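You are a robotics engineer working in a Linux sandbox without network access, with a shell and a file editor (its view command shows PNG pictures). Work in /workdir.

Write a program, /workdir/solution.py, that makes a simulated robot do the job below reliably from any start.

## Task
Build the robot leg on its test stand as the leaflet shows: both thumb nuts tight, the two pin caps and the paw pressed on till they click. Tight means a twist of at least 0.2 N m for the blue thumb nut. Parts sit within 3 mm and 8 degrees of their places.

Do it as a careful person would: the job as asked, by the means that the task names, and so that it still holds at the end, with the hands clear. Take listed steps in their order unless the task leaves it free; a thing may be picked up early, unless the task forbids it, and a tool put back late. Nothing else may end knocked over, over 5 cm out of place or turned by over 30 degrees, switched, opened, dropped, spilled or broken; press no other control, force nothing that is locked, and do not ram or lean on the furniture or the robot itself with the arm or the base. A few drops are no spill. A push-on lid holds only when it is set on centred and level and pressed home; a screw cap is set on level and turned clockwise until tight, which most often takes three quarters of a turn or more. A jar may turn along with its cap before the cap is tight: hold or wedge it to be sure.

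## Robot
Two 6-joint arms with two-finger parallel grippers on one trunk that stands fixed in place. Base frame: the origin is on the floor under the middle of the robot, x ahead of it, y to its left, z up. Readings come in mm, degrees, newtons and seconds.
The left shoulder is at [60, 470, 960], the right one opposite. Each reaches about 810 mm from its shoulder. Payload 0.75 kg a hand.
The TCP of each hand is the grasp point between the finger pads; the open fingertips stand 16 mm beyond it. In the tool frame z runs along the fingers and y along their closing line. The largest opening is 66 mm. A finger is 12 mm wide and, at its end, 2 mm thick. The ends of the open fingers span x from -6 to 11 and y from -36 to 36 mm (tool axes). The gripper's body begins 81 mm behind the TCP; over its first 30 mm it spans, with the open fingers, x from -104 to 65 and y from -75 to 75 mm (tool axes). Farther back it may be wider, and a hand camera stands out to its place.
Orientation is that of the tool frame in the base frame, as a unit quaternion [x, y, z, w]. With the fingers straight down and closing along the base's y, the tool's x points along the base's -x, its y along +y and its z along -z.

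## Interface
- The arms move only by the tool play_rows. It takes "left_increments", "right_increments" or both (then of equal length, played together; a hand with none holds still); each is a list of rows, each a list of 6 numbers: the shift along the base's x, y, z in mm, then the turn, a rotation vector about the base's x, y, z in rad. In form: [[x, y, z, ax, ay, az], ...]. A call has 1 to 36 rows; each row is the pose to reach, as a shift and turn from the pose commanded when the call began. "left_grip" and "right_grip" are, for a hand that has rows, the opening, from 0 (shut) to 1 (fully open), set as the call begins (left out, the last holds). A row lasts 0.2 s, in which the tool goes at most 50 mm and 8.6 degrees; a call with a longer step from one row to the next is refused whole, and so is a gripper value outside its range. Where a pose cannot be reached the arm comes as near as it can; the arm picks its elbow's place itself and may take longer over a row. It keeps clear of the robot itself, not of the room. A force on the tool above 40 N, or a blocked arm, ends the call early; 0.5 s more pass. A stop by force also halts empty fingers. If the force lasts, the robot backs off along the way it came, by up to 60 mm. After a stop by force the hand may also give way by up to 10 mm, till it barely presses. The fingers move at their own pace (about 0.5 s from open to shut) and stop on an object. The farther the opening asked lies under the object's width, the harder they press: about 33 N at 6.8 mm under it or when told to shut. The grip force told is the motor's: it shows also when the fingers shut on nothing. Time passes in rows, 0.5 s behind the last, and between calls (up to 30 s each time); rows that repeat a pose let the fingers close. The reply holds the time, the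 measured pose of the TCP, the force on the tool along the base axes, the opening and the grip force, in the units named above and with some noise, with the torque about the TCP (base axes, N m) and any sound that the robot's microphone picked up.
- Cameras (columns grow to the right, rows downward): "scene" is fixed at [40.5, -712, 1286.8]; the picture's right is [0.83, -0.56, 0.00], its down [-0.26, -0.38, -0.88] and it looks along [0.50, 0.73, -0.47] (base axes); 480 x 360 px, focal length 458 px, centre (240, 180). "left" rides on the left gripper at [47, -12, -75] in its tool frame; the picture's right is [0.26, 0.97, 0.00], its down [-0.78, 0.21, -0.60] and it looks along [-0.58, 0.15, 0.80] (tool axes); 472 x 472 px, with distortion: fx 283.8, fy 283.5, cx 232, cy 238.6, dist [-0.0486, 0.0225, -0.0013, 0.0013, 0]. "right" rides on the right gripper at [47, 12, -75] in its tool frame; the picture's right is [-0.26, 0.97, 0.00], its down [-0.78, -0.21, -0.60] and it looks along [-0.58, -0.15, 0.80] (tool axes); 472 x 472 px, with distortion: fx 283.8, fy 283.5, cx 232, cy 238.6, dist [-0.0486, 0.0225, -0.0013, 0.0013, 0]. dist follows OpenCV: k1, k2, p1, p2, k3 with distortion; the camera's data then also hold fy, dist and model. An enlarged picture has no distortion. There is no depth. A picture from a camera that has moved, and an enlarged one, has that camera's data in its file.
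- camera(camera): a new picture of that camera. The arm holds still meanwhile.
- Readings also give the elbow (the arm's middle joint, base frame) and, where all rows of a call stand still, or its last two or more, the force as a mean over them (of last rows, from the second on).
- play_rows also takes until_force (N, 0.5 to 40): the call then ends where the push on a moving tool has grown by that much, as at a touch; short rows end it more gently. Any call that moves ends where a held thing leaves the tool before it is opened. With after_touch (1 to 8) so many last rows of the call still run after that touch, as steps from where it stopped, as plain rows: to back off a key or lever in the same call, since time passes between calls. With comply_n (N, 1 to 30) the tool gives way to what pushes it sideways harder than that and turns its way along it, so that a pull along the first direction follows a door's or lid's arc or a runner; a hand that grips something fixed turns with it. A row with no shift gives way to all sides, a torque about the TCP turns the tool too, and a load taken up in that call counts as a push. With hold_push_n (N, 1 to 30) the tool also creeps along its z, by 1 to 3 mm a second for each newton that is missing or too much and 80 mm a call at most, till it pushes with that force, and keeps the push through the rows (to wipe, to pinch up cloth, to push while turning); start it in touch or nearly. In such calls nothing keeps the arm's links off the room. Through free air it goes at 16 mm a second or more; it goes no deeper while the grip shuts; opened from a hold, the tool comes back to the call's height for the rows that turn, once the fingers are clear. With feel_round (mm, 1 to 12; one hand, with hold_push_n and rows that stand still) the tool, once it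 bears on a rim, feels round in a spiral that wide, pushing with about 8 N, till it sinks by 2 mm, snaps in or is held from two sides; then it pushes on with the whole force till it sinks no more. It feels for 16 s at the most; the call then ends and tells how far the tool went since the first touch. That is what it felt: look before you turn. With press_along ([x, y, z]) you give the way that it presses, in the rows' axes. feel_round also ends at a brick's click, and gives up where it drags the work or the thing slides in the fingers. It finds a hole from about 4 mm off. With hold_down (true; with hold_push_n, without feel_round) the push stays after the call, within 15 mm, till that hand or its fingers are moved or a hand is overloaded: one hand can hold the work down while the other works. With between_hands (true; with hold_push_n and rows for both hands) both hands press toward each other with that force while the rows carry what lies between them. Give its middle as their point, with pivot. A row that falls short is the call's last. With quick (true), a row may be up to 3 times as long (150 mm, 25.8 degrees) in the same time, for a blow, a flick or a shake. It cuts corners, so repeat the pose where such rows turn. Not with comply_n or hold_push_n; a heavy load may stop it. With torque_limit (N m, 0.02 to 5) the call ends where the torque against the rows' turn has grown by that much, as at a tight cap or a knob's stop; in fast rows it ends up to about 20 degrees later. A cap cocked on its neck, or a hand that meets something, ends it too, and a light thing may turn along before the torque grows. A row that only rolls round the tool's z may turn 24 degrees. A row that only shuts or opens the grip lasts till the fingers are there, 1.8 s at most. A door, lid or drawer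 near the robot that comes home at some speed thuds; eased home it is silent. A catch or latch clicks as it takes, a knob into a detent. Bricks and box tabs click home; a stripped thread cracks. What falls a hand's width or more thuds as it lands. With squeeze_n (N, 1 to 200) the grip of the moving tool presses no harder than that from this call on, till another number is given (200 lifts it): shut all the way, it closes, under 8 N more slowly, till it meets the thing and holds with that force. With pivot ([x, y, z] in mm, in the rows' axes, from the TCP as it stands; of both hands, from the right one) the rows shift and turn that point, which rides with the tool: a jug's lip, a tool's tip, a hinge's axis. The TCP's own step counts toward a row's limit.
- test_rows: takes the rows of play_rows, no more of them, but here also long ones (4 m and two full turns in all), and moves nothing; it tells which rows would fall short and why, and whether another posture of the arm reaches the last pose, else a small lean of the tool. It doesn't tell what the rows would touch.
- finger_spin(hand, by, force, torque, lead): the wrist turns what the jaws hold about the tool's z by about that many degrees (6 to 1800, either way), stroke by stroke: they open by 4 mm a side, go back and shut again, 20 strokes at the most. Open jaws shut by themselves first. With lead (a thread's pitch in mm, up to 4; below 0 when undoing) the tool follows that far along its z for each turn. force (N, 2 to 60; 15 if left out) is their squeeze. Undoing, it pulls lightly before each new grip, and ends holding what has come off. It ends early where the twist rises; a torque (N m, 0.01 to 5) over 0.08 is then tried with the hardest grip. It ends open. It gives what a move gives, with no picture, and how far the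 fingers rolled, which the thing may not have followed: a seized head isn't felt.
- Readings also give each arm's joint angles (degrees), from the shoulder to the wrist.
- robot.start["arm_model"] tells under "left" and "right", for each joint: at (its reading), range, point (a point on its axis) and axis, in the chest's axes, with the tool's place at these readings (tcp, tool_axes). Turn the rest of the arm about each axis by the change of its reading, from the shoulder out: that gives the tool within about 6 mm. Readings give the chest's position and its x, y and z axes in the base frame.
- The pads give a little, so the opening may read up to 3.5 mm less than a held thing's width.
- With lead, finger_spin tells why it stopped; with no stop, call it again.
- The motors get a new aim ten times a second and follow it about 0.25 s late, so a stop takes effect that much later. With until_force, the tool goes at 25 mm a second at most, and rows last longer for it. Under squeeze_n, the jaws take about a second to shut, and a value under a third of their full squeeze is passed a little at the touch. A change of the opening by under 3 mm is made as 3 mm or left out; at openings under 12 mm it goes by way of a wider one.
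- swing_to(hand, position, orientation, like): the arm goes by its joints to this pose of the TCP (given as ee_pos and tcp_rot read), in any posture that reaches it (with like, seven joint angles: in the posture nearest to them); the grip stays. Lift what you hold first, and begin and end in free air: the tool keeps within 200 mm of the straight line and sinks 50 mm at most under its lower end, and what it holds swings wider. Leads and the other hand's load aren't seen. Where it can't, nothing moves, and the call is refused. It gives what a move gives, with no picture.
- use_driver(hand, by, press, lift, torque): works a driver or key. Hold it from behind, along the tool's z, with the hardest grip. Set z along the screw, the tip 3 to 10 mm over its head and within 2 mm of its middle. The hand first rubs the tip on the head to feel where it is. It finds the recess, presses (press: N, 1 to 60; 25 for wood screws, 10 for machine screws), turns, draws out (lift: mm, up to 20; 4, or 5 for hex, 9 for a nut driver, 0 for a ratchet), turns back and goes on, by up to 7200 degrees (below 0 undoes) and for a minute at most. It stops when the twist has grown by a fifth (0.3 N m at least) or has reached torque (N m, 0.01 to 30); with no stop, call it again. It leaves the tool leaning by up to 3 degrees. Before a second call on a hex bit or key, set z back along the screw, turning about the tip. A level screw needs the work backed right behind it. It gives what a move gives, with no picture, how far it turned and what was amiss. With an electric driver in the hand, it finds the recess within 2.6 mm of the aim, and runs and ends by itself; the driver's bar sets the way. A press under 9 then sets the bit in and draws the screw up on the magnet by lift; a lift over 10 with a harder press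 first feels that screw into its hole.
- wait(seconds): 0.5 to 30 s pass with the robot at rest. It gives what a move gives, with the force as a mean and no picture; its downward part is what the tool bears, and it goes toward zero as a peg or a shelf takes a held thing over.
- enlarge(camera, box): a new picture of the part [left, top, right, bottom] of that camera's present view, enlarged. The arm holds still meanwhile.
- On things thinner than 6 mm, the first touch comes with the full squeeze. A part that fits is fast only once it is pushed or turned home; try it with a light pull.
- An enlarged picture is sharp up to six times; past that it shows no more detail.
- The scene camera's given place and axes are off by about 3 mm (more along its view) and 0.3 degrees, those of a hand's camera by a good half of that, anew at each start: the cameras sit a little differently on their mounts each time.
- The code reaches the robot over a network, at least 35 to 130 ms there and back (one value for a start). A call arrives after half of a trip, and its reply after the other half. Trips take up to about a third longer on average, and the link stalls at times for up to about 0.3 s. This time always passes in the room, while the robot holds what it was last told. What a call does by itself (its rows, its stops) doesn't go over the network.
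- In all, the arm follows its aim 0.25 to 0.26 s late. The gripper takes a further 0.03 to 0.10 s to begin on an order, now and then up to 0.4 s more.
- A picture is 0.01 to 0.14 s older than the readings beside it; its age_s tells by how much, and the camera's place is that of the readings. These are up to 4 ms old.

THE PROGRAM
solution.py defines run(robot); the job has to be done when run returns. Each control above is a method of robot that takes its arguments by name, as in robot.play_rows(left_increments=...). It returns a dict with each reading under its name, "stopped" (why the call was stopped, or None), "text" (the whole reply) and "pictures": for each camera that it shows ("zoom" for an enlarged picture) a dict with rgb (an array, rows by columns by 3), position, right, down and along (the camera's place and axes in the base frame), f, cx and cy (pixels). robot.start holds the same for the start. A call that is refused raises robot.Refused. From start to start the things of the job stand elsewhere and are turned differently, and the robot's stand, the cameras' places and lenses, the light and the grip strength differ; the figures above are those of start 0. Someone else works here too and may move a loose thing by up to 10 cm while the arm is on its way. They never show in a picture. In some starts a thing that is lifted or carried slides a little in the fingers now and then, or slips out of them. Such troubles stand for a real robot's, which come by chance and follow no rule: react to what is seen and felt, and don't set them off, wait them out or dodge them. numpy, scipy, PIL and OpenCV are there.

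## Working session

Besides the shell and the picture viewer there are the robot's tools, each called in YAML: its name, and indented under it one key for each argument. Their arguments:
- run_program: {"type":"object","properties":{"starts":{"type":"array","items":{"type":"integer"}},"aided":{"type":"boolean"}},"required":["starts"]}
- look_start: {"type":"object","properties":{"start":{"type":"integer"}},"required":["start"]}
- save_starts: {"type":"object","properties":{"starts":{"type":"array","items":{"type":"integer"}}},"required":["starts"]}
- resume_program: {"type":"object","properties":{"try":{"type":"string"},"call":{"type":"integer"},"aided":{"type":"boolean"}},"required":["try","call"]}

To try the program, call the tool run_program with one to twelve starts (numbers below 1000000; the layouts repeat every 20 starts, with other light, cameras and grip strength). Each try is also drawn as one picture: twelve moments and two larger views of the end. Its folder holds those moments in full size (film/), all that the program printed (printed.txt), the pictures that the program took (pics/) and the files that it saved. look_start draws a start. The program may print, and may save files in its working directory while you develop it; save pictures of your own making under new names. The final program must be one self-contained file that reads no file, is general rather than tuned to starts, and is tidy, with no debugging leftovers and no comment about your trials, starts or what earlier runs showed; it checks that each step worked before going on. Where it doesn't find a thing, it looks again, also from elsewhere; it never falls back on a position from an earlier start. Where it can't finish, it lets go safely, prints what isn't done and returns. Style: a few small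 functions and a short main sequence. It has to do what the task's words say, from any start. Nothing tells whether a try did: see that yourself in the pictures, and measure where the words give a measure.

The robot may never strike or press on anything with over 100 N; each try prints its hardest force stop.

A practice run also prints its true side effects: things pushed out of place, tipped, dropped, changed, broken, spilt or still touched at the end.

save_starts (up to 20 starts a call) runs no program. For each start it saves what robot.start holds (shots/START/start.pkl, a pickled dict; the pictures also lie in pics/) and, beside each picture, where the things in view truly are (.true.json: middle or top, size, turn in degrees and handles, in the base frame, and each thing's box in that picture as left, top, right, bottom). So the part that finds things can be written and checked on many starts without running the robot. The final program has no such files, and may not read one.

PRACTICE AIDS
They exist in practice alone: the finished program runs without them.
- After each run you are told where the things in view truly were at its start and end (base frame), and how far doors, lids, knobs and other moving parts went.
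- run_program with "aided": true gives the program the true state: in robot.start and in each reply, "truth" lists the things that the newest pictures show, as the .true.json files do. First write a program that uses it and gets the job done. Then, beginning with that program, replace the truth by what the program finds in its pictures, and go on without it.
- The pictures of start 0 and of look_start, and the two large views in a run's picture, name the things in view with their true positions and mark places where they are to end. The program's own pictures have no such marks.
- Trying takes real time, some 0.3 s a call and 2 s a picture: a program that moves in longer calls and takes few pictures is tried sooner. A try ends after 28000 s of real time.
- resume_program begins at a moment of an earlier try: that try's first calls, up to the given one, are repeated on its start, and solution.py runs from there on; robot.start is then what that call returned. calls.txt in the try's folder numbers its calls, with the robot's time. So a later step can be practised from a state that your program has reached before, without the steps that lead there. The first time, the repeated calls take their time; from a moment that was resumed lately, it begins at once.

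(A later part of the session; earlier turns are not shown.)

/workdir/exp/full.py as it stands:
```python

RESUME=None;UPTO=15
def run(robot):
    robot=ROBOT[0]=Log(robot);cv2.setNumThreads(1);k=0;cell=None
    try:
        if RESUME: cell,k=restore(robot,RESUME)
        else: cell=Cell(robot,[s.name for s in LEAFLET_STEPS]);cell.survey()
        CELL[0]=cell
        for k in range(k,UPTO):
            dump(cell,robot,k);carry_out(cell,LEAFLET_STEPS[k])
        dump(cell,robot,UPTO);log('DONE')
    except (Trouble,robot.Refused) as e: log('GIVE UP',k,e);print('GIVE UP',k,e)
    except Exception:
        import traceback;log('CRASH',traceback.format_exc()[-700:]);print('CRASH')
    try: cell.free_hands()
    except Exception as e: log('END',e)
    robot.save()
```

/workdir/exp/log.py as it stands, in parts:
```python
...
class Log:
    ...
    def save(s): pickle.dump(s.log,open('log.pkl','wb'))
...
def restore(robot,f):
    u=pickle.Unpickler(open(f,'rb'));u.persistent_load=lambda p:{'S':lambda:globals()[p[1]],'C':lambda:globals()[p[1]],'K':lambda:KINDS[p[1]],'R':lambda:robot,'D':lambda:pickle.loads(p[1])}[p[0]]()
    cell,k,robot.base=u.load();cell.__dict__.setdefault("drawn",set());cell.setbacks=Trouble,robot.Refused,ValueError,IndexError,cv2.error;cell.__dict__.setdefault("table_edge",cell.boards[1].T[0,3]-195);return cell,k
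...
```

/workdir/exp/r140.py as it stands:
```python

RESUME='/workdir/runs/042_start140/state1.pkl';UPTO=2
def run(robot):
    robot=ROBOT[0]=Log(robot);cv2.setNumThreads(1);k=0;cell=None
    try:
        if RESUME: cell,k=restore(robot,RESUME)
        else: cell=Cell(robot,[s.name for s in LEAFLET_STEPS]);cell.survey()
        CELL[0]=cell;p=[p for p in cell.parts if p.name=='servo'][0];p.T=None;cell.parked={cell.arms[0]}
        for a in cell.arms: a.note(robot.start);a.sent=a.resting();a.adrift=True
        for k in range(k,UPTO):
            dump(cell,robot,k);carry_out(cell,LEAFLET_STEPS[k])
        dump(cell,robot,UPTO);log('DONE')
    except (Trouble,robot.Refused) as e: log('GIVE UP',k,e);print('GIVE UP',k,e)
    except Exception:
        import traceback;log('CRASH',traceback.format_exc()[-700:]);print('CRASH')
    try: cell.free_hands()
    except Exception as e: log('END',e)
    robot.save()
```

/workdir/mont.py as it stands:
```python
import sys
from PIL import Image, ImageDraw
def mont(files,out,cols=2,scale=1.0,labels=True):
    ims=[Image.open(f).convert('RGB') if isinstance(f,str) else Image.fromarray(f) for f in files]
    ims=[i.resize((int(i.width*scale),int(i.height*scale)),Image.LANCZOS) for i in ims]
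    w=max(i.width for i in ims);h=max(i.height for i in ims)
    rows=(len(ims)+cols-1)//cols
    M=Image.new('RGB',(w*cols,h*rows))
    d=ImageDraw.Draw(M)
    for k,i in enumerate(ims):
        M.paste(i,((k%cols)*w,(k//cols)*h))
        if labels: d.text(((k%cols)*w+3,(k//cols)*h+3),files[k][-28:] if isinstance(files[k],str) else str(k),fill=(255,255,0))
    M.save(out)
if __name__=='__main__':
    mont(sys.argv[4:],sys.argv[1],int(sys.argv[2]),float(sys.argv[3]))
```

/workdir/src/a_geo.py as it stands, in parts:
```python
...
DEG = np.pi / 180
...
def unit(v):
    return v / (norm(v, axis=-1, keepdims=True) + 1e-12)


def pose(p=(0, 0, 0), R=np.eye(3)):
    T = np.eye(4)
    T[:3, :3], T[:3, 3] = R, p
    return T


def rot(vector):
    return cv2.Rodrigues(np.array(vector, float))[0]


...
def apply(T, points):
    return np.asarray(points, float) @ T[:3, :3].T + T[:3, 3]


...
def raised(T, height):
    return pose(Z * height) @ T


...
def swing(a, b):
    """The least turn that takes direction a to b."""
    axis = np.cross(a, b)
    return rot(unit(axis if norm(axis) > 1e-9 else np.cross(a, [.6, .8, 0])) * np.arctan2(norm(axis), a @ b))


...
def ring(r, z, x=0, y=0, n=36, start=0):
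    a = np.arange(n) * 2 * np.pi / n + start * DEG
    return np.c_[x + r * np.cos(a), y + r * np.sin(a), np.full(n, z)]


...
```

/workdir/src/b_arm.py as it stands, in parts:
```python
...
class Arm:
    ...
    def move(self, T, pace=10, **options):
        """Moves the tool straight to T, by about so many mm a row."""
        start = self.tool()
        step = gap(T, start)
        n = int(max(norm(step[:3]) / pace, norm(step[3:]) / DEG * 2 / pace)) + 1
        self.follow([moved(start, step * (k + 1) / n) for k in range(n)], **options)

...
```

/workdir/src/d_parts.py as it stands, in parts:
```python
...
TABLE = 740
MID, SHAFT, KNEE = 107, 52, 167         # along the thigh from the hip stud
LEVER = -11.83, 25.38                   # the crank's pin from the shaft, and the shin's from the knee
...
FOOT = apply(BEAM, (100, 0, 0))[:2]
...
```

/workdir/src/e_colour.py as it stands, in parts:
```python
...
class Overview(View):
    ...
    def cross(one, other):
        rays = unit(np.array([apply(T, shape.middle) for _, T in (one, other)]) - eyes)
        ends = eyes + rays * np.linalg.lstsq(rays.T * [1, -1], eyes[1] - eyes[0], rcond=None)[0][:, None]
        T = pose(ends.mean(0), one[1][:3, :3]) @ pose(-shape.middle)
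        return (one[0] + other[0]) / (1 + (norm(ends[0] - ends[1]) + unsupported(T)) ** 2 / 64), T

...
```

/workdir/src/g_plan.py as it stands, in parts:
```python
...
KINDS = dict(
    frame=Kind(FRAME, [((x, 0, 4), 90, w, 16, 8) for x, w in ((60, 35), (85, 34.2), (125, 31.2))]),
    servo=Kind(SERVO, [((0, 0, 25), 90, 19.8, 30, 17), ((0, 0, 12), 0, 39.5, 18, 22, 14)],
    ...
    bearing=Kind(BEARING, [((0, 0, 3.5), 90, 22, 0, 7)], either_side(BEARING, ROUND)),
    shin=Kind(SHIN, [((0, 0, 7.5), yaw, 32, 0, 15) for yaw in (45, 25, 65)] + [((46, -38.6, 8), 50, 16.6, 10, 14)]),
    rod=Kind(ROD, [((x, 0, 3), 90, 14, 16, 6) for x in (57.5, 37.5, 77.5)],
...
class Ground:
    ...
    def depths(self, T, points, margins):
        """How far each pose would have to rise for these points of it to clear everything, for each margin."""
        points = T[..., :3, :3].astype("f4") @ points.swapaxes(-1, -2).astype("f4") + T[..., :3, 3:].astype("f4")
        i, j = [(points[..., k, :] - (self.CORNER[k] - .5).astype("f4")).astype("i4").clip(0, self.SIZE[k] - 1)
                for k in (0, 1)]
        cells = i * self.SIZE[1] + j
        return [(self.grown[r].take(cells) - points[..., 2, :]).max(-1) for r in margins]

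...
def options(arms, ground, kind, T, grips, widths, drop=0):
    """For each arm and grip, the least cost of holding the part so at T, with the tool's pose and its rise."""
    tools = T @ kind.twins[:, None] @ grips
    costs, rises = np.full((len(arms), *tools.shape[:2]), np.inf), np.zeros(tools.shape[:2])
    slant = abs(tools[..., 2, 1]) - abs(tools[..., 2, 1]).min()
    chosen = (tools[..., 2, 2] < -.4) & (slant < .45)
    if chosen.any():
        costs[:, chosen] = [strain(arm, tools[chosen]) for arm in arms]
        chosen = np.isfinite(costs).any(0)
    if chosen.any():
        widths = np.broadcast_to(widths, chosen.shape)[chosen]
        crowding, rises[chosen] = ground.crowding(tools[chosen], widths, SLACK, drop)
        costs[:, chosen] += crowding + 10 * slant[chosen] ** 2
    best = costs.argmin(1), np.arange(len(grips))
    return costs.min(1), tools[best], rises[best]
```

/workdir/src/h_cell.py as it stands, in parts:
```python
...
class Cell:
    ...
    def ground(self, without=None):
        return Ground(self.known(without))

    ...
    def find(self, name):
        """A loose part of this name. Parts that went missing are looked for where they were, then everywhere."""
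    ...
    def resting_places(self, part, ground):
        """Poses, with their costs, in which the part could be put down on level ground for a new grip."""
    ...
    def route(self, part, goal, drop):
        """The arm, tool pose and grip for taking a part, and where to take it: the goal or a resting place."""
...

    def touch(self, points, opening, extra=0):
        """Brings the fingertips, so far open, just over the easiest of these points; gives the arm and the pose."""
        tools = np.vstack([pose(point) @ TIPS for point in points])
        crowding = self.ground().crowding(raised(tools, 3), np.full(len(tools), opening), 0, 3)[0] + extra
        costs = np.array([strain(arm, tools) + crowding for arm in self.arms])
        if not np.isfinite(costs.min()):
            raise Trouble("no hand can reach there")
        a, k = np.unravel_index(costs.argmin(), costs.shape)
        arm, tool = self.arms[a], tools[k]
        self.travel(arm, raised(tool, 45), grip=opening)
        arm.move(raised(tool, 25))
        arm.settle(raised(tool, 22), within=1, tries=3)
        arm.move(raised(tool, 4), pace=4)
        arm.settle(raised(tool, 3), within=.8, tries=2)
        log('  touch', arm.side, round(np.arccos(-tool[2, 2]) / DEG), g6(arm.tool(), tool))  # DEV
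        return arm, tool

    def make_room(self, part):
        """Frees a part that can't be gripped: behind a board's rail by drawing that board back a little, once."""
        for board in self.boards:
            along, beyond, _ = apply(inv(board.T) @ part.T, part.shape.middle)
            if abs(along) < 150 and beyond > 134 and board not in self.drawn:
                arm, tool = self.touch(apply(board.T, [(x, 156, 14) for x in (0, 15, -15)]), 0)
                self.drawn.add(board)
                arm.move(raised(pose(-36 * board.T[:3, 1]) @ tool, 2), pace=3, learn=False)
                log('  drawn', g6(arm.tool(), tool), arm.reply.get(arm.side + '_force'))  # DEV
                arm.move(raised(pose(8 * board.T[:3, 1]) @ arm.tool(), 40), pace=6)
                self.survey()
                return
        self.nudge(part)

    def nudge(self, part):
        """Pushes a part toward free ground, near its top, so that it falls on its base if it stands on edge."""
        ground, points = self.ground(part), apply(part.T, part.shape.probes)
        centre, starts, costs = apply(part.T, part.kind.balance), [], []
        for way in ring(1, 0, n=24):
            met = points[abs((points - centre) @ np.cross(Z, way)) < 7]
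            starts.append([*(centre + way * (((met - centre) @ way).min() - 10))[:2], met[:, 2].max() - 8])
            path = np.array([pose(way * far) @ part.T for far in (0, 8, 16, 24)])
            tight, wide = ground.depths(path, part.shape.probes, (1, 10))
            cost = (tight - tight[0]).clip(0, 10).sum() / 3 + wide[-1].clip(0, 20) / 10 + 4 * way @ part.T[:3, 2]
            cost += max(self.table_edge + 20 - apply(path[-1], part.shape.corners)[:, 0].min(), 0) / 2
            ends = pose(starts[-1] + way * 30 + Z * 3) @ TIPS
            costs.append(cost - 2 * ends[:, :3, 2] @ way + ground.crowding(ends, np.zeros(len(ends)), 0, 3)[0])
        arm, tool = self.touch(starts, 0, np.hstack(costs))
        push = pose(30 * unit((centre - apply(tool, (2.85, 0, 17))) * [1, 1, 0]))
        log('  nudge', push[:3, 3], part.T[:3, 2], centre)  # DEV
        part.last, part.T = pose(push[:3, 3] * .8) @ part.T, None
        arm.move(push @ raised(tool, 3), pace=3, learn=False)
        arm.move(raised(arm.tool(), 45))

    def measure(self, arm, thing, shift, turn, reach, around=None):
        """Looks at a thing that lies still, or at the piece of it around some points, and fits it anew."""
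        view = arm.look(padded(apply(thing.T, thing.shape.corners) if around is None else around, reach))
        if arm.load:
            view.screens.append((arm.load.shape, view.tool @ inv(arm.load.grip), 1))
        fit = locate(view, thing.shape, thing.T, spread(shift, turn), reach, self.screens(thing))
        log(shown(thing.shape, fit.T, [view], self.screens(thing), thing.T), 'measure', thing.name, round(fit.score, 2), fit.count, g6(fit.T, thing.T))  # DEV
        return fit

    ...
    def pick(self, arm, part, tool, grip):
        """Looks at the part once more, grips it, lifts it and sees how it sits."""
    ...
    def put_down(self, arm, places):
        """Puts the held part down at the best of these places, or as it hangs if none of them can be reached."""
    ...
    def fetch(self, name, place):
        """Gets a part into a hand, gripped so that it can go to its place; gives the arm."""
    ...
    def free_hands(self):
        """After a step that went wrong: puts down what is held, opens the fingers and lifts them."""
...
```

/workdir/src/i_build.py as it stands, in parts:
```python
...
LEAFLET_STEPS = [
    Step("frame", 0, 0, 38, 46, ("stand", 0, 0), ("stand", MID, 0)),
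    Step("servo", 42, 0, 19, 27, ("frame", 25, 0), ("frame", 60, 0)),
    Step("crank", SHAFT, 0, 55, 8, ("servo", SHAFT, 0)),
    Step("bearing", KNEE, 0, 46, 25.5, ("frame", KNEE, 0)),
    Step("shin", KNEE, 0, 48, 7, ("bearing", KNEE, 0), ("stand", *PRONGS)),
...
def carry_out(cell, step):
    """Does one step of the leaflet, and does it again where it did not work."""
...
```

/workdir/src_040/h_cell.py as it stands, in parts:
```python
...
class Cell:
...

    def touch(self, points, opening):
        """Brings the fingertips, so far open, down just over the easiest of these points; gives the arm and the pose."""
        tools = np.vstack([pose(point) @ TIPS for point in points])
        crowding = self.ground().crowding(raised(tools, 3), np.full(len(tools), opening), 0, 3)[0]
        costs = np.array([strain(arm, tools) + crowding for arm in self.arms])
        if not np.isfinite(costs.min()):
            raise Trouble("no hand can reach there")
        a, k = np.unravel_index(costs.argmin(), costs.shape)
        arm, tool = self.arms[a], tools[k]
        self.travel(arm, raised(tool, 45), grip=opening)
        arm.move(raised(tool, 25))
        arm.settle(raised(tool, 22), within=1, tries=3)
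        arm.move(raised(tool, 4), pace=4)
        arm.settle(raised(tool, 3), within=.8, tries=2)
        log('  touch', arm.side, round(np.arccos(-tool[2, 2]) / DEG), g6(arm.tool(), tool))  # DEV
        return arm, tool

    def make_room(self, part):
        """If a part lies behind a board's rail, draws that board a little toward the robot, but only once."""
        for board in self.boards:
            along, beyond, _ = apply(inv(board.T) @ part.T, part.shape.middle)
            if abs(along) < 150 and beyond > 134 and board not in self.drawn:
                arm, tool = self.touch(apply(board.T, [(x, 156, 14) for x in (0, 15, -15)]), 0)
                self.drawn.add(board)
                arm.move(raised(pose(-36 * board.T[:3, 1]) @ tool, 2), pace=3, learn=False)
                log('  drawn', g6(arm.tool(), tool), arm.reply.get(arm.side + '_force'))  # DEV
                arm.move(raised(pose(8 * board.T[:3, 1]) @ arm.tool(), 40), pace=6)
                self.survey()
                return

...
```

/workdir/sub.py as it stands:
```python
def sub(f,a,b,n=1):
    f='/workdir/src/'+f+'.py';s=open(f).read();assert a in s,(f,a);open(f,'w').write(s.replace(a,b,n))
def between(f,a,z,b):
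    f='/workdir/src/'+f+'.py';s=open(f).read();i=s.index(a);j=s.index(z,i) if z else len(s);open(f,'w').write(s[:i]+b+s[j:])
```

```bash
cd /workdir; sed 's/UPTO=15/UPTO=2/' exp/full.py > exp/two.py; ./mk two; sed -n 240,252p runs/047_start152/calls.txt
```

```text
240 817.2 s play_rows
241 818.2 s play_rows
242 819.8 s play_rows
243 821.9 s play_rows
244 822.0 s enlarge
245 824.1 s play_rows
246 825.8 s play_rows
247 827.6 s play_rows
248 829.3 s play_rows
249 830.1 s swing_to
250 835.0 s play_rows
251 839.8 s play_rows
252 840.8 s play_rows
```

run_program:
  starts: [152]
  aided: true

```text
start 152: the program ran to its end; ended at 778 s after 241 calls; force stops 0; side effects: none; picture: runs/048_start152/film.png
truly, at the start (base frame, mm): leg test stand middle [457.0, 69.0, 782.0], turned -22.0 degrees; dark thigh frame middle [354.0, 358.0, 776.0], turned -93.0 degrees; purple knee servo middle [334.0, -97.0, 762.0], turned -47.0 degrees; orange crank middle [304.0, -158.0, 758.0], turned 91.0 degrees; small knee bearing middle [372.0, -266.0, 754.0], turned -57.0 degrees; small knee bearing middle [426.0, -113.0, 749.0], turned -66.0 degrees; pale shin middle [543.0, 345.0, 765.0], turned -53.0 degrees; orange link rod middle [412.0, 354.0, 762.0], turned -93.0 degrees; aluminium spacer middle [299.0, -189.0, 747.0], turned -95.0 degrees; aluminium spacer middle [353.0, -305.0, 761.0], turned -63.0 degrees; white thigh cover middle [468.0, 352.0, 762.0], turned -93.0 degrees; white pin cap middle [508.0, -180.0, 756.0], turned -19.0 degrees; white pin cap middle [350.0, -367.0, 756.0], turned -130.0 degrees; blue thumb nut middle [570.0, -205.0, 758.0], turned 137.0 degrees; blue thumb nut middle [624.0, -262.0, 747.0], turned -151.0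 degrees; black rubber paw middle [443.0, -383.0, 755.0], turned -31.0 degrees
truly, at the end (base frame, mm): leg test stand middle [457.0, 69.0, 782.0], turned -22.0 degrees; dark thigh frame middle [428.0, 99.0, 795.0], turned -22.0 degrees; purple knee servo middle [390.0, 115.0, 781.0], turned -22.0 degrees; orange crank middle [304.0, -158.0, 758.0], turned 91.0 degrees; small knee bearing middle [372.0, -266.0, 754.0], turned -57.0 degrees; small knee bearing middle [426.0, -113.0, 749.0], turned -66.0 degrees; pale shin middle [543.0, 345.0, 765.0], turned -53.0 degrees; orange link rod middle [412.0, 354.0, 762.0], turned -93.0 degrees; aluminium spacer middle [299.0, -189.0, 747.0], turned -95.0 degrees; aluminium spacer middle [353.0, -305.0, 761.0], turned -63.0 degrees; white thigh cover middle [468.0, 352.0, 762.0], turned -93.0 degrees; white pin cap middle [508.0, -180.0, 756.0], turned -19.0 degrees; white pin cap middle [350.0, -367.0, 756.0], turned -130.0 degrees; blue thumb nut middle [570.0, -205.0, 758.0], turned 137.0 degrees; blue thumb nut middle [624.0, -262.0, 747.0], turned -151.0 degrees; black rubber paw middle [443.0, -383.0, 755.0], turned -31.0 degrees
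```

```bash
cd /workdir; sed -e "s|^RESUME=.*|RESUME='/workdir/runs/048_start152/state2.pkl';UPTO=3|" -e "s|p.name=='servo'\]\[0\];p.T=None|p.name=='crank'][0];p.last=pose((300,-130,790),p.T[:3,:3]);p.T=None|" exp/r140.py > exp/r152.py; cat exp/r152.py | head -9; ./mk r152
```

```text
RESUME='/workdir/runs/048_start152/state2.pkl';UPTO=3
def run(robot):
    robot=ROBOT[0]=Log(robot);cv2.setNumThreads(1);k=0;cell=None
    try:
        if RESUME: cell,k=restore(robot,RESUME)
        else: cell=Cell(robot,[s.name for s in LEAFLET_STEPS]);cell.survey()
        CELL[0]=cell;p=[p for p in cell.parts if p.name=='crank'][0];p.last=pose((300,-130,790),p.T[:3,:3]);p.T=None;cell.parked={cell.arms[0]}
        for a in cell.arms: a.note(robot.start);a.sent=a.resting();a.adrift=True
```

resume_program:
  try: "047_start152"
  call: 249
  aided: true

```text
start 152: the program ran to its end; ended at 1135 s after 127 calls; force stops 0; side effects: none; picture: runs/049_start152/film.png
truly, at the start (base frame, mm): leg test stand middle [457.0, 69.0, 782.0], turned -22.0 degrees; dark thigh frame middle [354.0, 358.0, 776.0], turned -93.0 degrees; purple knee servo middle [334.0, -97.0, 762.0], turned -47.0 degrees; orange crank middle [304.0, -158.0, 758.0], turned 91.0 degrees; small knee bearing middle [372.0, -266.0, 754.0], turned -57.0 degrees; small knee bearing middle [426.0, -113.0, 749.0], turned -66.0 degrees; pale shin middle [543.0, 345.0, 765.0], turned -53.0 degrees; orange link rod middle [412.0, 354.0, 762.0], turned -93.0 degrees; aluminium spacer middle [299.0, -189.0, 747.0], turned -95.0 degrees; aluminium spacer middle [353.0, -305.0, 761.0], turned -63.0 degrees; white thigh cover middle [468.0, 352.0, 762.0], turned -93.0 degrees; white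 pin cap middle [508.0, -180.0, 756.0], turned -19.0 degrees; white pin cap middle [350.0, -367.0, 756.0], turned -130.0 degrees; blue thumb nut middle [570.0, -205.0, 758.0], turned 137.0 degrees; blue thumb nut middle [624.0, -262.0, 747.0], turned -151.0 degrees; black rubber paw middle [443.0, -383.0, 755.0], turned -31.0 degrees
truly, at the end (base frame, mm): leg test stand middle [457.0, 69.0, 782.0], turned -22.0 degrees; dark thigh frame middle [428.0, 99.0, 795.0], turned -22.0 degrees; purple knee servo middle [389.0, 116.0, 781.0], turned -22.0 degrees; orange crank middle [398.0, 124.0, 805.0], turned -22.0 degrees; small knee bearing middle [372.0, -266.0, 754.0], turned -57.0 degrees; small knee bearing middle [426.0, -113.0, 749.0], turned -66.0 degrees; pale shin middle [543.0, 345.0, 765.0], turned -53.0 degrees; orange link rod middle [412.0, 354.0, 762.0], turned -93.0 degrees; aluminium spacer middle [299.0, -189.0, 747.0], turned -95.0 degrees; aluminium spacer middle [353.0, -305.0, 761.0], turned -63.0 degrees; white thigh cover middle [468.0, 352.0, 762.0], turned -93.0 degrees; white pin cap middle [508.0, -180.0, 756.0], turned -19.0 degrees; white pin cap middle [350.0, -367.0, 756.0], turned -130.0 degrees; blue thumb nut middle [570.0, -205.0, 758.0], turned 137.0 degrees; blue thumb nut middle [624.0, -262.0, 747.0], turned -151.0 degrees; black rubber paw middle [443.0, -383.0, 755.0], turned -31.0 degrees
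```

```bash
cd /workdir; cut -c1-170 runs/049_start152/out.txt | head -60; cd runs/049_start152; python ../../mont.py ../../v/a.png 5 0.5 $(ls fit*.jpg | head -10)
```

```text
STATE 2 call 238 t 211 cpu 4
#1 identify crank 0.6 [ 280.9 -128.4  747.6] 90
route crank inf [11.9 11.9 11.9 12. ] 144 [0.3 0.9] [ 0.5 -0.9 -0. ] [330.  -25.  747.9]
#2 measure crank 0.54 301 [-0.2  0.6  0.8 -0.1  0.1  0.1]
  at grip right [ 0.7  0.4 -0.3 -0.3 -0.2 -0.1] tilt 5 [ 9.5  0.5 14.1]
  shut 43.2 44.5 29.0 [ 0.5  1.5 -0.3]
#3 in hand crank 0.59 /0.60 245 [ 0.3 -0.1  0.1 -0.1  0.2 -0. ] 43.2
  down [ 1.   1.3  0.5 -0.1 -0.3  0.3]
#4 identify crank 0.61 [331.4 -24.3 747.7] 90
route crank inf [7.7 7.7 7.9 7.9] 144 [0.3 0.9] [0. 0. 1.] [330.  -20.  750.5]
#5 measure crank 0.58 305 [ 0.2  0.9  0.7 -0.2 -0.1  0.1]
  at grip right [ 0.3  0.6  0.8  0.1 -0.   0. ] tilt 40 [  6.1 -15.7  18.4]
  shut 4.2 6.0 29.4 [1.1 1.8 1.3]
#6 in hand crank 0.57 /0.61 210 [ 0.8  0.1  0.9 -0.5  8.3 -0.9] 4.2
  down [ 0.2  0.3  0.5 -0.1 -0.2  0.2]
#7 identify crank 0.61 [330.3 -18.6 747.7] 90
route crank inf [7.7 7.7 7.9 7.9] 144 [0.3 0.9] [0. 0. 1.] [330.  -20.  750.5]
#8 measure crank 0.62 304 [-0.   1.   0.5 -0.2 -0.1  0.1]
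  at grip right [ 0.5  0.3 -0.7  0.1  0.1 -0.1] tilt 40 [  6.1 -15.7  18.4]
  shut 4.4 6.0 28.8 [-0.2  0.1 -1.1]
#9 in hand crank 0.76 /0.61 217 [-0.3 -0.3 -0.7  0.1  2.6 -0.9] 4.4
  down [ 0.4  0.8  0.9  0.2 -0.  -0.1]
#10 identify crank 0.74 [330.5 -19.3 750.8] 0
route crank 0.6 [] 0 [0.3 0.9] [0. 0. 1.] [395.7 127.  805.5]
#11 measure crank 0.59 326 [-0.1  0.   0.   0.1  0.2  0. ]
  at grip left [ 0.8  2.1 -1.6  0.3  0.2  0.3] tilt 0 [15.3  0.6  8.5]
  shut 17.6 19.0 28.6 [ 0.9  2.1 -1.5]
#12 in hand crank 0.65 /0.74 285 [ 0.8  0.1 -0.7  0.  -0.3 -2.1] 17.6
#13 in hand crank 0.71 /0.74 285 [ 0.   0.  -0.   0.  -0.  -0.1] 17.6
#14 measure servo 0.59 383 [-0.3  0.3  0.5 -0.   0.   0.5]
  guides [-0.2  0.4  0.5] rise 0.0 tilt 0
   settled [-0.  -1.4 12.4] [-2.9, 2.4, 0.5]
   r0.5 [0.4 1.  4.3] [1.2, -0.7, 0.9]
   lower 0 [-0.2  0.1  2. ] [0.4, -0.5, 1.6]
  stand 0.59 678 [-0.2 -0.1  0.1]
#15 inspect crank 0.69 /0.74 [-0.3  0.8 -0. ] [0.2 0.1 0.5] TRUE [-1  0  0]
STATE 3 call 361 t 358 cpu 47
DONE
```

View /workdir/v/a.png

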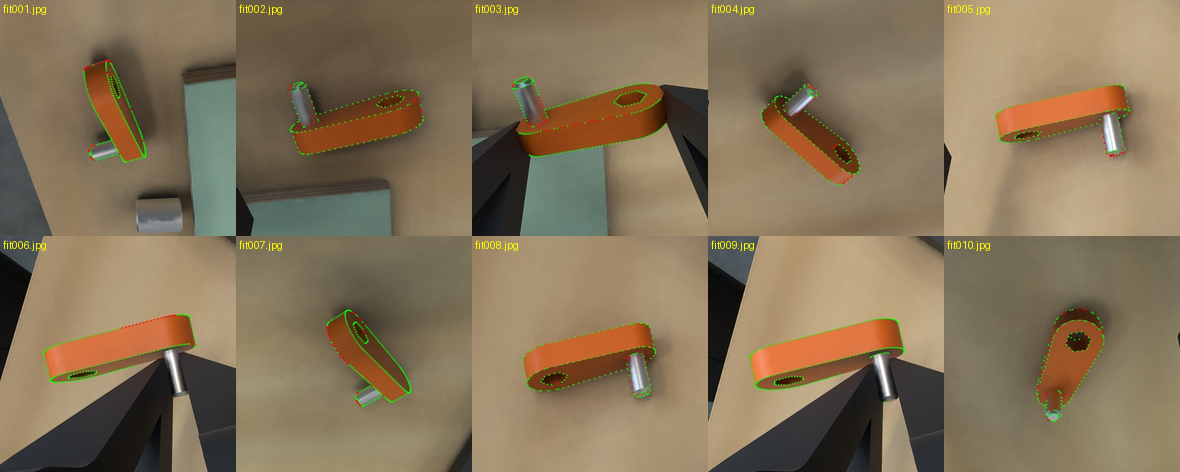

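```bash
cd /workdir; sed -e "s|^def run|KINDS['crank']=Kind(CRANK,[((0,0,4),25,19,0,8)])\ndef run|" exp/r152.py > exp/r152b.py; ./mk r152b
```

```text
(no output)
```

resume_program:
  try: "047_start152"
  call: 249
  aided: true

```text
start 152: the program ran to its end; ended at 1463 s after 219 calls; force stops 0; side effects: none; picture: runs/050_start152/film.png
truly, at the start (base frame, mm): leg test stand middle [457.0, 69.0, 782.0], turned -22.0 degrees; dark thigh frame middle [354.0, 358.0, 776.0], turned -93.0 degrees; purple knee servo middle [334.0, -97.0, 762.0], turned -47.0 degrees; orange crank middle [304.0, -158.0, 758.0], turned 91.0 degrees; small knee bearing middle [372.0, -266.0, 754.0], turned -57.0 degrees; small knee bearing middle [426.0, -113.0, 749.0], turned -66.0 degrees; pale shin middle [543.0, 345.0, 765.0], turned -53.0 degrees; orange link rod middle [412.0, 354.0, 762.0], turned -93.0 degrees; aluminium spacer middle [299.0, -189.0, 747.0], turned -95.0 degrees; aluminium spacer middle [353.0, -305.0, 761.0], turned -63.0 degrees; white thigh cover middle [468.0, 352.0, 762.0], turned -93.0 degrees; white pin cap middle [508.0, -180.0, 756.0], turned -19.0 degrees; white pin cap middle [350.0, -367.0, 756.0], turned -130.0 degrees; blue thumb nut middle [570.0, -205.0, 758.0], turned 137.0 degrees; blue thumb nut middle [624.0, -262.0, 747.0], turned -151.0 degrees; black rubber paw middle [443.0, -383.0, 755.0], turned -31.0 degrees
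truly, at the end (base frame, mm): leg test stand middle [457.0, 69.0, 782.0], turned -22.0 degrees; dark thigh frame middle [428.0, 99.0, 795.0], turned -22.0 degrees; purple knee servo middle [389.0, 115.0, 781.0], turned -22.0 degrees; orange crank middle [307.0, -135.0, 750.0], turned 160.0 degrees; small knee bearing middle [373.0, -266.0, 754.0], turned -57.0 degrees; small knee bearing middle [426.0, -113.0, 749.0], turned -66.0 degrees; pale shin middle [543.0, 345.0, 765.0], turned -53.0 degrees; orange link rod middle [412.0, 354.0, 762.0], turned -93.0 degrees; aluminium spacer middle [299.0, -189.0, 747.0], turned -95.0 degrees; aluminium spacer middle [354.0, -305.0, 761.0], turned -63.0 degrees; white thigh cover middle [468.0, 352.0, 762.0], turned -93.0 degrees; white pin cap middle [508.0, -180.0, 756.0], turned -20.0 degrees; white pin cap middle [351.0, -367.0, 756.0], turned -130.0 degrees; blue thumb nut middle [571.0, -205.0, 758.0], turned 137.0 degrees; blue thumb nut middle [624.0, -262.0, 747.0], turned -151.0 degrees; black rubber paw middle [444.0, -383.0, 755.0], turned -31.0 degrees
Trying again: no way to grip the crank as it lay.
Trying again: no way to grip the crank as it lay.
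Trying again: the fingers missed the crank.
Trying again: no way to grip the crank as it lay.
Trying again: no way to grip the crank as it lay.
Trying again: no way to grip the crank as it lay.
Trying again: no way to grip the crank as it lay.
Trying again: no way to grip the crank as it lay.
GIVE UP 2 the crank could not be fitted
```

```bash
cd /workdir; cut -c1-170 runs/050_start152/out.txt | head -40
```

```text
STATE 2 call 238 t 0 cpu 4
#1 identify crank 0.6 [ 280.8 -128.   747.5] 90
route crank inf [inf inf inf inf] 144 [0.3 0.9] [0. 0. 1.] [395.7 127.  805.5]
  touch right 30 [ 0.8 -0.3  2.7 -0.2  0.  -0.3]
  nudge [17.7 24.2 -0. ] [-1.  -0.2 -0. ] [ 287.  -129.4  747.9]
TROUBLE no way to grip the crank as it lay 
#2 identify crank 0.6 [ 282.2 -127.8  747.5] 90
route crank inf [inf inf inf inf] 144 [0.3 0.9] [0. 0. 1.] [395.7 127.  805.5]
  touch right 30 [0.2 0.4 3.2 0.  0.1 0.1]
  nudge [17.7 24.3 -0. ] [-1.  -0.2  0. ] [ 288.4 -129.1  747.9]
TROUBLE no way to grip the crank as it lay 
#3 identify crank 0.78 [ 299.3 -124.2  750.7] 0
route crank 2.4 [2.5 2.5 2.5 2.5] 48 [0.3 0.9] [0. 0. 1.] [395.7 127.  805.5]
#4 measure crank 0.67 308 [-0.1  0.   0.3 -0.2  0.2 -0.1]
  at grip left [ 0.8 -1.6  4.  -0.5  0.   0.3] tilt 20 [16.8  0.6 15.1]
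  shut 0.0 19 22.5 [ 4.2 -1.4  4.5]
TROUBLE the fingers missed the crank 
#5 identify crank 0.75 [ 304.5 -131.4  750.3] 0
route crank inf [inf inf inf inf] 48 [0.3 0.9] [0. 0. 1.] [395.7 127.  805.5]
  touch right 40 [-1.1 -1.5  1.9 -0.2  0.   0.2]
  nudge [-21.2  21.2  -0. ] [-0. -0.  1.] [ 305.3 -133.9  744.5]
TROUBLE no way to grip the crank as it lay 
#6 identify crank 0.72 [ 304.7 -131.4  750.4] 0
route crank inf [inf inf inf inf] 48 [0.3 0.9] [0. 0. 1.] [395.7 127.  805.5]
  touch right 40 [-0.   0.5  4.   0.4 -0.1  0. ]
  nudge [-21.2  21.2  -0. ] [0. 0. 1.] [ 305.5 -133.9  744.7]
TROUBLE no way to grip the crank as it lay 
#7 identify crank 0.73 [ 304.5 -131.7  750.3] 0
route crank inf [inf inf inf inf] 48 [0.3 0.9] [0. 0. 1.] [395.7 127.  805.5]
  touch right 40 [ 0.   0.4  4.4  0.2 -0.1 -0. ]
  nudge [-21.2  21.2  -0. ] [-0.  0.  1.] [ 305.3 -134.1  744.6]
TROUBLE no way to grip the crank as it lay 
#8 identify crank 0.12 [ 309.3 -129.6  753.5] 43
area crank 250 [ 304.5 -131.4]
#9 identify crank 0.74 [ 304.6 -131.5  750.5] 0
route crank inf [inf inf inf inf] 48 [0.3 0.9] [0. 0. 1.] [395.7 127.  805.5]
  touch right 40 [-0.3 -0.4  4.4 -0.1 -0.  -0. ]
  nudge [-21.2  21.2  -0. ] [0. 0. 1.] [ 305.4 -134.   744.7]
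TROUBLE no way to grip the crank as it lay 
#10 identify crank 0.75 [ 304.  -131.4  750.5] 0
```

```bash
cd /workdir; cat > e.py <<'E'
from sub import *
f='h_cell'
sub(f,'''        for way in ring(1, 0, n=24):
            met = points[abs((points - centre) @ np.cross(Z, way)) < 7]
            starts.append([*(centre + way * (((met - centre) @ way).min() - 10))[:2], met[:, 2].max() - 8])
''','''        level = max(2 * centre[2] - points[:, 2].min() - 10, points[:, 2].min() - 1.5)
        for way in ring(1, 0, n=24):
            met = points[abs((points - centre) @ np.cross(Z, way)) < 7]
            starts.append([*(centre + way * (((met - centre) @ way).min() - 10))[:2], level])
''')
sub(f,"wide[-1].clip(0, 20) / 10 + 4 * way @ part.T[:3, 2]","wide[-1].clip(0, 10) / 4 + 6 * way @ part.T[:3, 2]")
sub(f,"[:, 0].min(), 0) / 2\n","[:, 0].min(), 0) / 2 + np.random.rand()\n")
sub(f,"arm.move(push @ raised(tool, 3), pace=3, learn=False)","arm.move(push @ raised(tool, 2), pace=3, learn=False)")
E
python e.py; ./mk r152b
```

```text
(no output)
```

resume_program:
  try: "047_start152"
  call: 249
  aided: true

```text
start 152: the program ran to its end; ended at 3271 s after 775 calls; force stops 0; side effects: none; picture: runs/051_start152/film.png
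truly, at the start (base frame, mm): leg test stand middle [457.0, 69.0, 782.0], turned -22.0 degrees; dark thigh frame middle [354.0, 358.0, 776.0], turned -93.0 degrees; purple knee servo middle [334.0, -97.0, 762.0], turned -47.0 degrees; orange crank middle [304.0, -158.0, 758.0], turned 91.0 degrees; small knee bearing middle [372.0, -266.0, 754.0], turned -57.0 degrees; small knee bearing middle [426.0, -113.0, 749.0], turned -66.0 degrees; pale shin middle [543.0, 345.0, 765.0], turned -53.0 degrees; orange link rod middle [412.0, 354.0, 762.0], turned -93.0 degrees; aluminium spacer middle [299.0, -189.0, 747.0], turned -95.0 degrees; aluminium spacer middle [353.0, -305.0, 761.0], turned -63.0 degrees; white thigh cover middle [468.0, 352.0, 762.0], turned -93.0 degrees; white pin cap middle [508.0, -180.0, 756.0], turned -19.0 degrees; white pin cap middle [350.0, -367.0, 756.0], turned -130.0 degrees; blue thumb nut middle [570.0, -205.0, 758.0], turned 137.0 degrees; blue thumb nut middle [624.0, -262.0, 747.0], turned -151.0 degrees; black rubber paw middle [443.0, -383.0, 755.0], turned -31.0 degrees
truly, at the end (base frame, mm): leg test stand middle [457.0, 69.0, 782.0], turned -22.0 degrees; dark thigh frame middle [428.0, 99.0, 795.0], turned -22.0 degrees; purple knee servo middle [389.0, 115.0, 781.0], turned -22.0 degrees; orange crank middle [320.0, -146.0, 748.0], turned 86.0 degrees; small knee bearing middle [385.0, -261.0, 754.0], turned -61.0 degrees; small knee bearing middle [427.0, -112.0, 750.0], turned -59.0 degrees; pale shin middle [525.0, 348.0, 765.0], turned -52.0 degrees; orange link rod middle [393.0, 356.0, 762.0], turned -93.0 degrees; aluminium spacer middle [299.0, -189.0, 747.0], turned -95.0 degrees; aluminium spacer middle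 [363.0, -299.0, 761.0], turned -66.0 degrees; white thigh cover middle [450.0, 354.0, 762.0], turned -93.0 degrees; white pin cap middle [525.0, -184.0, 756.0], turned -23.0 degrees; white pin cap middle [356.0, -360.0, 756.0], turned -134.0 degrees; blue thumb nut middle [586.0, -212.0, 758.0], turned 134.0 degrees; blue thumb nut middle [624.0, -262.0, 747.0], turned -151.0 degrees; black rubber paw middle [446.0, -381.0, 755.0], turned -38.0 degrees
Trying again: no way to grip the crank as it lay.
Trying again: no way to grip the crank as it lay.
Trying again: no way to grip the crank as it lay.
Trying again: no crank is to be seen.
Trying again: no crank is to be seen.
Trying again: no way to grip the crank as it lay.
Trying again: no way to grip the crank as it lay.
Trying again: no way to grip the crank as it lay.
GIVE UP 2 the crank could not be fitted
```

```bash
cd /workdir; cut -c1-170 runs/051_start152/out.txt | head -40
```

```text
STATE 2 call 238 t 0 cpu 5
#1 identify crank 0.6 [ 280.9 -127.7  747.4] 90
route crank inf [inf inf inf inf] 144 [0.3 0.9] [0. 0. 1.] [395.7 127.  805.5]
  touch right 30 [-2.1 -0.1  2.6 -0.   0.4  0.3]
  nudge [17.7 24.2 -0. ] [-1.  -0.2 -0. ] [ 287.  -129.1  747.8]
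TROUBLE no way to grip the crank as it lay 
#2 identify crank 0.61 [ 292.9 -122.5  747.6] 91
route crank inf [inf inf inf inf] 144 [0.3 0.9] [0. 0. 1.] [395.7 127.  805.5]
  touch left 40 [-0.4  0.3  3.2  0.1 -0.1 -0.2]
  nudge [  9.5 -28.4  -0. ] [-1. -0. -0.] [ 298.7 -125.   748.1]
TROUBLE no way to grip the crank as it lay 
#3 identify crank 0.64 [ 299.6 -133.1  747.6] 90
route crank inf [inf inf inf inf] 144 [0.3 0.9] [0. 0. 1.] [395.7 127.  805.5]
  touch right 20 [-0.4  0.5  2.7  0.1  0.1 -0.2]
  nudge [28.4  9.8  0. ] [-1.   0.2 -0. ] [ 304.8 -136.6  748. ]
TROUBLE no way to grip the crank as it lay 
#4 identify crank 0.2 [ 322.9 -128.8  749.1] 90
area crank 101 [ 314.5 -129.4]
#5 identify crank 0.18 [ 310.1 -128.1  748.6] 90
area crank 0 [807.2  80. ]
area crank 0 [807.2  80. ]
area None 18 [ 603.9 -145.8]
#6 identify crank 0.08 [ 630.9 -135.4  777.7] 81
area None 11 [ 793.7 -159.8]
#7 identify crank 0.16 [ 812.8 -143.3  753.7] 25
area None 10 [ 538.  -493.4]
#8 identify crank 0.12 [ 544.2 -508.8  762.5] 86
area None 10 [ 516.  -179.7]
#9 identify crank 0.03 [ 513.3 -158.   764.7] 92
area crank 113 [ 314.5 -129.4]
#10 identify crank 0.2 [ 310.  -128.   747.9] 90
area crank 0 [743.3 145.8]
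area crank 0 [743.3 145.8]
area None 6 [ 597.9 -169.8]
#11 identify crank 0.01 [ 585.3 -179.8  751.6] 71
area None 6 [ 587.9 -211.7]
#12 identify crank 0.17 [ 599.1 -199.8  748.7] 0
area None 5 [ 516.  -179.7]
area None 5 [ 516.  -179.7]
TROUBLE no crank is to be seen 
```

```bash
cd /workdir; cat > e.py <<'E'
from sub import *
f='h_cell'
between(f,'''        self.nudge(part)
''','''    def measure(self''','\n')
sub(f,'''    def touch(self, points, opening, extra=0):''','''    def touch(self, points, opening):''')
sub(f,'''0, 3)[0] + extra
''','''0, 3)[0]
''')
sub(f,'''        """Frees a part that can't be gripped: behind a board's rail by drawing that board back a little, once."""''','''        """If a part lies behind a board's rail, draws that board a little toward the robot, but only once."""''')
f='g_plan'
sub(f,'''((60, 35), (85, 34.2), (125, 31.2))]),''','''((60, 35), (85, 34.2), (125, 31.2))],
               spare=[((KNEE, 0, 21), 0, 7.9, 0, 24)]),''')
sub(f,'''[((46, -38.6, 8), 50, 16.6, 10, 14)]),''','''[((46, -38.6, 8), 50, 16.6, 10, 14)],
              spare=[((*LEVER, 22), -40, 6, 0, 12), ((*FOOT, 20), -40, 8, 0, 10)]),''')
sub(f,'slant < .45','slant < .55')
E
python e.py; sed -n '/def make_room/,/def measure(/p' src/h_cell.py; time python t28.py 30 "[0,1,4]"
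```

```text
    def make_room(self, part):
        """If a part lies behind a board's rail, draws that board a little toward the robot, but only once."""
        for board in self.boards:
            along, beyond, _ = apply(inv(board.T) @ part.T, part.shape.middle)
            if abs(along) < 150 and beyond > 134 and board not in self.drawn:
                arm, tool = self.touch(apply(board.T, [(x, 156, 14) for x in (0, 15, -15)]), 0)
                self.drawn.add(board)
                arm.move(raised(pose(-36 * board.T[:3, 1]) @ tool, 2), pace=3, learn=False)
                log('  drawn', g6(arm.tool(), tool), arm.reply.get(arm.side + '_force'))  # DEV
                arm.move(raised(pose(8 * board.T[:3, 1]) @ arm.tool(), 40), pace=6)
                self.survey()
                return

    def measure(self, arm, thing, shift, turn, reach, around=None):
('frame', (0,)) {0: 12, 1: 1} 1.2 [(34.2, 0, 0)]
('frame', (90, -90)) {2: 1} 5.0 [(7.9, 2, 90), (7.9, 40, 0), (35.0, 0, 0)]
('frame', (90, 90)) {1: 2} 2.3 [(7.9, 50, 0), (35.0, 10, 0)]
('frame', (120, -90)) {1: 6, 2: 1} 3.7 [(7.9, 39, 67), (35.0, 0, 0)]
('frame', (120, 90)) {1: 3, 2: 1} 4.0 [(7.9, 19, 67), (34.2, 0, 0)]
('frame', (170,)) {1: 2, 2: 1} 7.8 [(35.0, 32, 78), (34.2, 0, 0)]
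('servo', (0,)) {1: 1, 0: 1} 0.8 [(19.8, 0, 0), (19.8, 0, 0)]
('servo', (80, -180)) {2: 1} 3.3 [(19.8, 4, 76), (19.8, 46, 0), (19.8, 10, 0)]
('servo', (80, 180)) {1: 2} 3.6 [(19.8, 4, 76), (19.8, 46, 0)]
('servo', (90, -90)) {1: 4, 2: 4, 3: 1} 4.7 [(39.5, 40, 0), (19.8, 0, 0)]
('servo', (90, 90)) {2: 6, 1: 5, 'notake': 2} 3.7 [(39.5, 20, 90), (39.5, 40, 0), (19.8, 0, 0)]
('servo', (160, 0)) {'X': 3} 1.8 []
('shin', (0,)) {1: 3, 0: 4} 2.2 [(32.0, 0, 0), (16.6, 20, 0)]
('shin', (90, -135)) {1: 7, 2: 3} 7.4 [(8.0, 50, 0), (32.0, 0, 0)]
('shin', (90, 60)) {1: 6} 4.7 [(6.0, 40, 0), (32.0, 10, 0)]
('shin', (150, 45)) {1: 7} 5.5 [(32.0, 47, 76), (32.0, 0, 0)]
[(8, 1, 'notake'), (10, 1, 'X'), (11, 1, 'X'), (14, 1, 'notake'), (26, 1, 'X')]
real	2m4.852s
user	3m55.725s
sys	0m2.747s
```

```bash
cd /workdir; grep STATE runs/048_start152/out.txt; cat > exp/side.py <<'E'

RESUME='/workdir/runs/048_start152/state0.pkl'
def lay(cell,name,up,xy):
    p=cell.find(name);g=cell.ground(p);k=p.kind;best=[]
    for _ in range(3):
        take=options(cell.arms,g,k,p.T,k.grips,k.spans,1.5)[0]
        for yaw in range(0,360,15):
            T=pose((*xy,760),rot(Z*yaw*DEG)@swing(unit(np.array(up,float)),Z))@pose(-p.shape.middle);T=raised(T,TABLE-apply(T,p.shape.corners)[:,2].min())
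            if g.depths(T,p.shape.probes,[6])[0]<.5: best.append((options(cell.arms,g,k,T,k.grips,k.spans,1)[0].min(),T))
        goal=min(best,key=first)[1]
        arm,tool,gi,T=cell.route(p,goal,1);cell.pick(arm,p,tool,gi);cell.put_down(arm,[(0,T)])
        if T is goal: return
        p=cell.find(name)
def run(robot):
    robot=ROBOT[0]=Log(robot);cv2.setNumThreads(1)
    cell,k=restore(robot,RESUME);CELL[0]=cell
    for name,up,xy,step in ('frame',(0,1,0),(310,60),0),('shin',(-.68,-.73,0),(310,60),4):
        try:
            lay(cell,name,up,xy);log('LAID')
            if step==0: carry_out(cell,LEAFLET_STEPS[0])
            else: arm=cell.fetch(name,LEAFLET_STEPS[step].place);log('FETCHED')
        except Exception:
            import traceback;log('CRASH',traceback.format_exc()[-500:])
        cell.free_hands()
    robot.save()
E
./mk side
```

```text
STATE 0 call 166 t 364 cpu 203
STATE 1 call 207 t 398 cpu 210
STATE 2 call 238 t 426 cpu 217
```

resume_program:
  try: "048_start152"
  call: 166
  aided: true

```text
start 152: the program ran to its end; ended at 640 s after 3 calls; force stops 0; side effects: none; picture: runs/052_start152/film.png
truly, at the start (base frame, mm): leg test stand middle [457.0, 69.0, 782.0], turned -22.0 degrees; dark thigh frame middle [354.0, 358.0, 776.0], turned -93.0 degrees; purple knee servo middle [334.0, -97.0, 762.0], turned -47.0 degrees; orange crank middle [304.0, -158.0, 758.0], turned 91.0 degrees; small knee bearing middle [372.0, -266.0, 754.0], turned -57.0 degrees; small knee bearing middle [426.0, -113.0, 749.0], turned -66.0 degrees; pale shin middle [543.0, 345.0, 765.0], turned -53.0 degrees; orange link rod middle [412.0, 354.0, 762.0], turned -93.0 degrees; aluminium spacer middle [299.0, -189.0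, 747.0], turned -95.0 degrees; aluminium spacer middle [353.0, -305.0, 761.0], turned -63.0 degrees; white thigh cover middle [468.0, 352.0, 762.0], turned -93.0 degrees; white pin cap middle [508.0, -180.0, 756.0], turned -19.0 degrees; white pin cap middle [350.0, -367.0, 756.0], turned -130.0 degrees; blue thumb nut middle [570.0, -205.0, 758.0], turned 137.0 degrees; blue thumb nut middle [624.0, -262.0, 747.0], turned -151.0 degrees; black rubber paw middle [443.0, -383.0, 755.0], turned -31.0 degrees
truly, at the end (base frame, mm): leg test stand middle [457.0, 69.0, 782.0], turned -22.0 degrees; dark thigh frame middle [354.0, 358.0, 776.0], turned -93.0 degrees; purple knee servo middle [334.0, -97.0, 762.0], turned -47.0 degrees; orange crank middle [304.0, -158.0, 758.0], turned 91.0 degrees; small knee bearing middle [372.0, -266.0, 754.0], turned -57.0 degrees; small knee bearing middle [426.0, -113.0, 749.0], turned -66.0 degrees; pale shin middle [543.0, 345.0, 765.0], turned -53.0 degrees; orange link rod middle [412.0, 354.0, 762.0], turned -93.0 degrees; aluminium spacer middle [299.0, -189.0, 747.0], turned -95.0 degrees; aluminium spacer middle [353.0, -305.0, 761.0], turned -63.0 degrees; white thigh cover middle [468.0, 352.0, 762.0], turned -93.0 degrees; white pin cap middle [508.0, -180.0, 756.0], turned -19.0 degrees; white pin cap middle [350.0, -367.0, 756.0], turned -130.0 degrees; blue thumb nut middle [570.0, -205.0, 758.0], turned 137.0 degrees; blue thumb nut middle [624.0, -262.0, 747.0], turned -151.0 degrees; black rubber paw middle [443.0, -383.0, 755.0], turned -31.0 degrees
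```

```bash
cd /workdir; cut -c1-170 runs/052_start152/out.txt | grep -v "^   \|at grip\|measure" | head -70
```

```text
route frame inf [inf inf inf inf] 44 [13.4  inf] [0.5 0.9 0. ] [310.   60.  757.5]
CRASH Traceback (most recent call last):
  File "solution.py", line 1857, in run
  File "solution.py", line 1849, in lay
  File "solution.py", line 1346, in route
<run_path>.Trouble: no way to grip the frame as it lay

CRASH Traceback (most recent call last):
  File "solution.py", line 1857, in run
  File "solution.py", line 1848, in lay
ValueError: min() iterable argument is empty
```

```bash
cd /workdir; python - <<'E'
s=open('exp/side.py').read()
i=s.index('def lay');j=s.index('def run')
s=s[:i]+'''def lay(cell,name,up,xy):
    cell.drawn=set(cell.boards)
    for _ in range(3):
        p=cell.find(name);g=cell.ground(p);k=p.kind;keep=p.last;p.last=pose(R=swing(unit(np.array(up,float)),Z))
        R=[(c,T) for c,T in cell.resting_places(p,g)];p.last=keep
        H=lambda T:options(cell.arms,g,k,T,k.grips,k.spans,1)[0]
        flatH=np.min([H(T) for c,T in R if T[2,2]>.99],0)
        goal=min([((H(T)+flatH+k.costs).min()+c,T) for c,T in R if abs(T[2,2])<.1],key=first)[1]
        arm,tool,gi,T=cell.route(p,goal,1);cell.pick(arm,p,tool,gi);cell.put_down(arm,[(0,T)])
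        if T is goal: return
'''+s[j:]
open('exp/side.py','w').write(s)
E
./mk side
```

```text
(no output)
```

resume_program:
  try: "048_start152"
  call: 166
  aided: true

```text
start 152: the program ran to its end; ended at 4036 s after 1196 calls; force stops 0; side effects: none; picture: runs/053_start152/film.png
truly, at the start (base frame, mm): leg test stand middle [457.0, 69.0, 782.0], turned -22.0 degrees; dark thigh frame middle [354.0, 358.0, 776.0], turned -93.0 degrees; purple knee servo middle [334.0, -97.0, 762.0], turned -47.0 degrees; orange crank middle [304.0, -158.0, 758.0], turned 91.0 degrees; small knee bearing middle [372.0, -266.0, 754.0], turned -57.0 degrees; small knee bearing middle [426.0, -113.0, 749.0], turned -66.0 degrees; pale shin middle [543.0, 345.0, 765.0], turned -53.0 degrees; orange link rod middle [412.0, 354.0, 762.0], turned -93.0 degrees; aluminium spacer middle [299.0, -189.0, 747.0], turned -95.0 degrees; aluminium spacer middle [353.0, -305.0, 761.0], turned -63.0 degrees; white thigh cover middle [468.0, 352.0, 762.0], turned -93.0 degrees; white pin cap middle [508.0, -180.0, 756.0], turned -19.0 degrees; white pin cap middle [350.0, -367.0, 756.0], turned -130.0 degrees; blue thumb nut middle [570.0, -205.0, 758.0], turned 137.0 degrees; blue thumb nut middle [624.0, -262.0, 747.0], turned -151.0 degrees; black rubber paw middle [443.0, -383.0, 755.0], turned -31.0 degrees
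truly, at the end (base frame, mm): leg test stand middle [457.0, 69.0, 782.0], turned -22.0 degrees; dark thigh frame middle [435.0, 69.0, 767.0], turned 147.0 degrees; purple knee servo middle [334.0, -97.0, 762.0], turned -47.0 degrees; orange crank middle [304.0, -158.0, 758.0], turned 91.0 degrees; small knee bearing middle [372.0, -266.0, 754.0], turned -57.0 degrees; small knee bearing middle [426.0, -113.0, 749.0], turned -66.0 degrees; pale shin middle [351.0, -23.0, 754.0], turned 15.0 degrees; orange link rod middle [412.0, 354.0, 762.0], turned -93.0 degrees; aluminium spacer middle [299.0, -189.0, 747.0], turned -95.0 degrees; aluminium spacer middle [353.0, -305.0, 761.0], turned -63.0 degrees; white thigh cover middle [468.0, 352.0, 762.0], turned -93.0 degrees; white pin cap middle [508.0, -180.0, 756.0], turned -19.0 degrees; white pin cap middle [350.0, -367.0, 756.0], turned -130.0 degrees; blue thumb nut middle [570.0, -205.0, 758.0], turned 137.0 degrees; blue thumb nut middle [624.0, -262.0, 747.0], turned -151.0 degrees; black rubber paw middle [443.0, -383.0, 755.0], turned -31.0 degrees
Trying again: no frame is to be seen.
Trying again: no frame is to be seen.
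Trying again: no frame is to be seen.
Trying again: no frame is to be seen.
Trying again: no frame is to be seen.
Trying again: no frame is to be seen.
Trying again: no frame is to be seen.
Trying again: no frame is to be seen.
```

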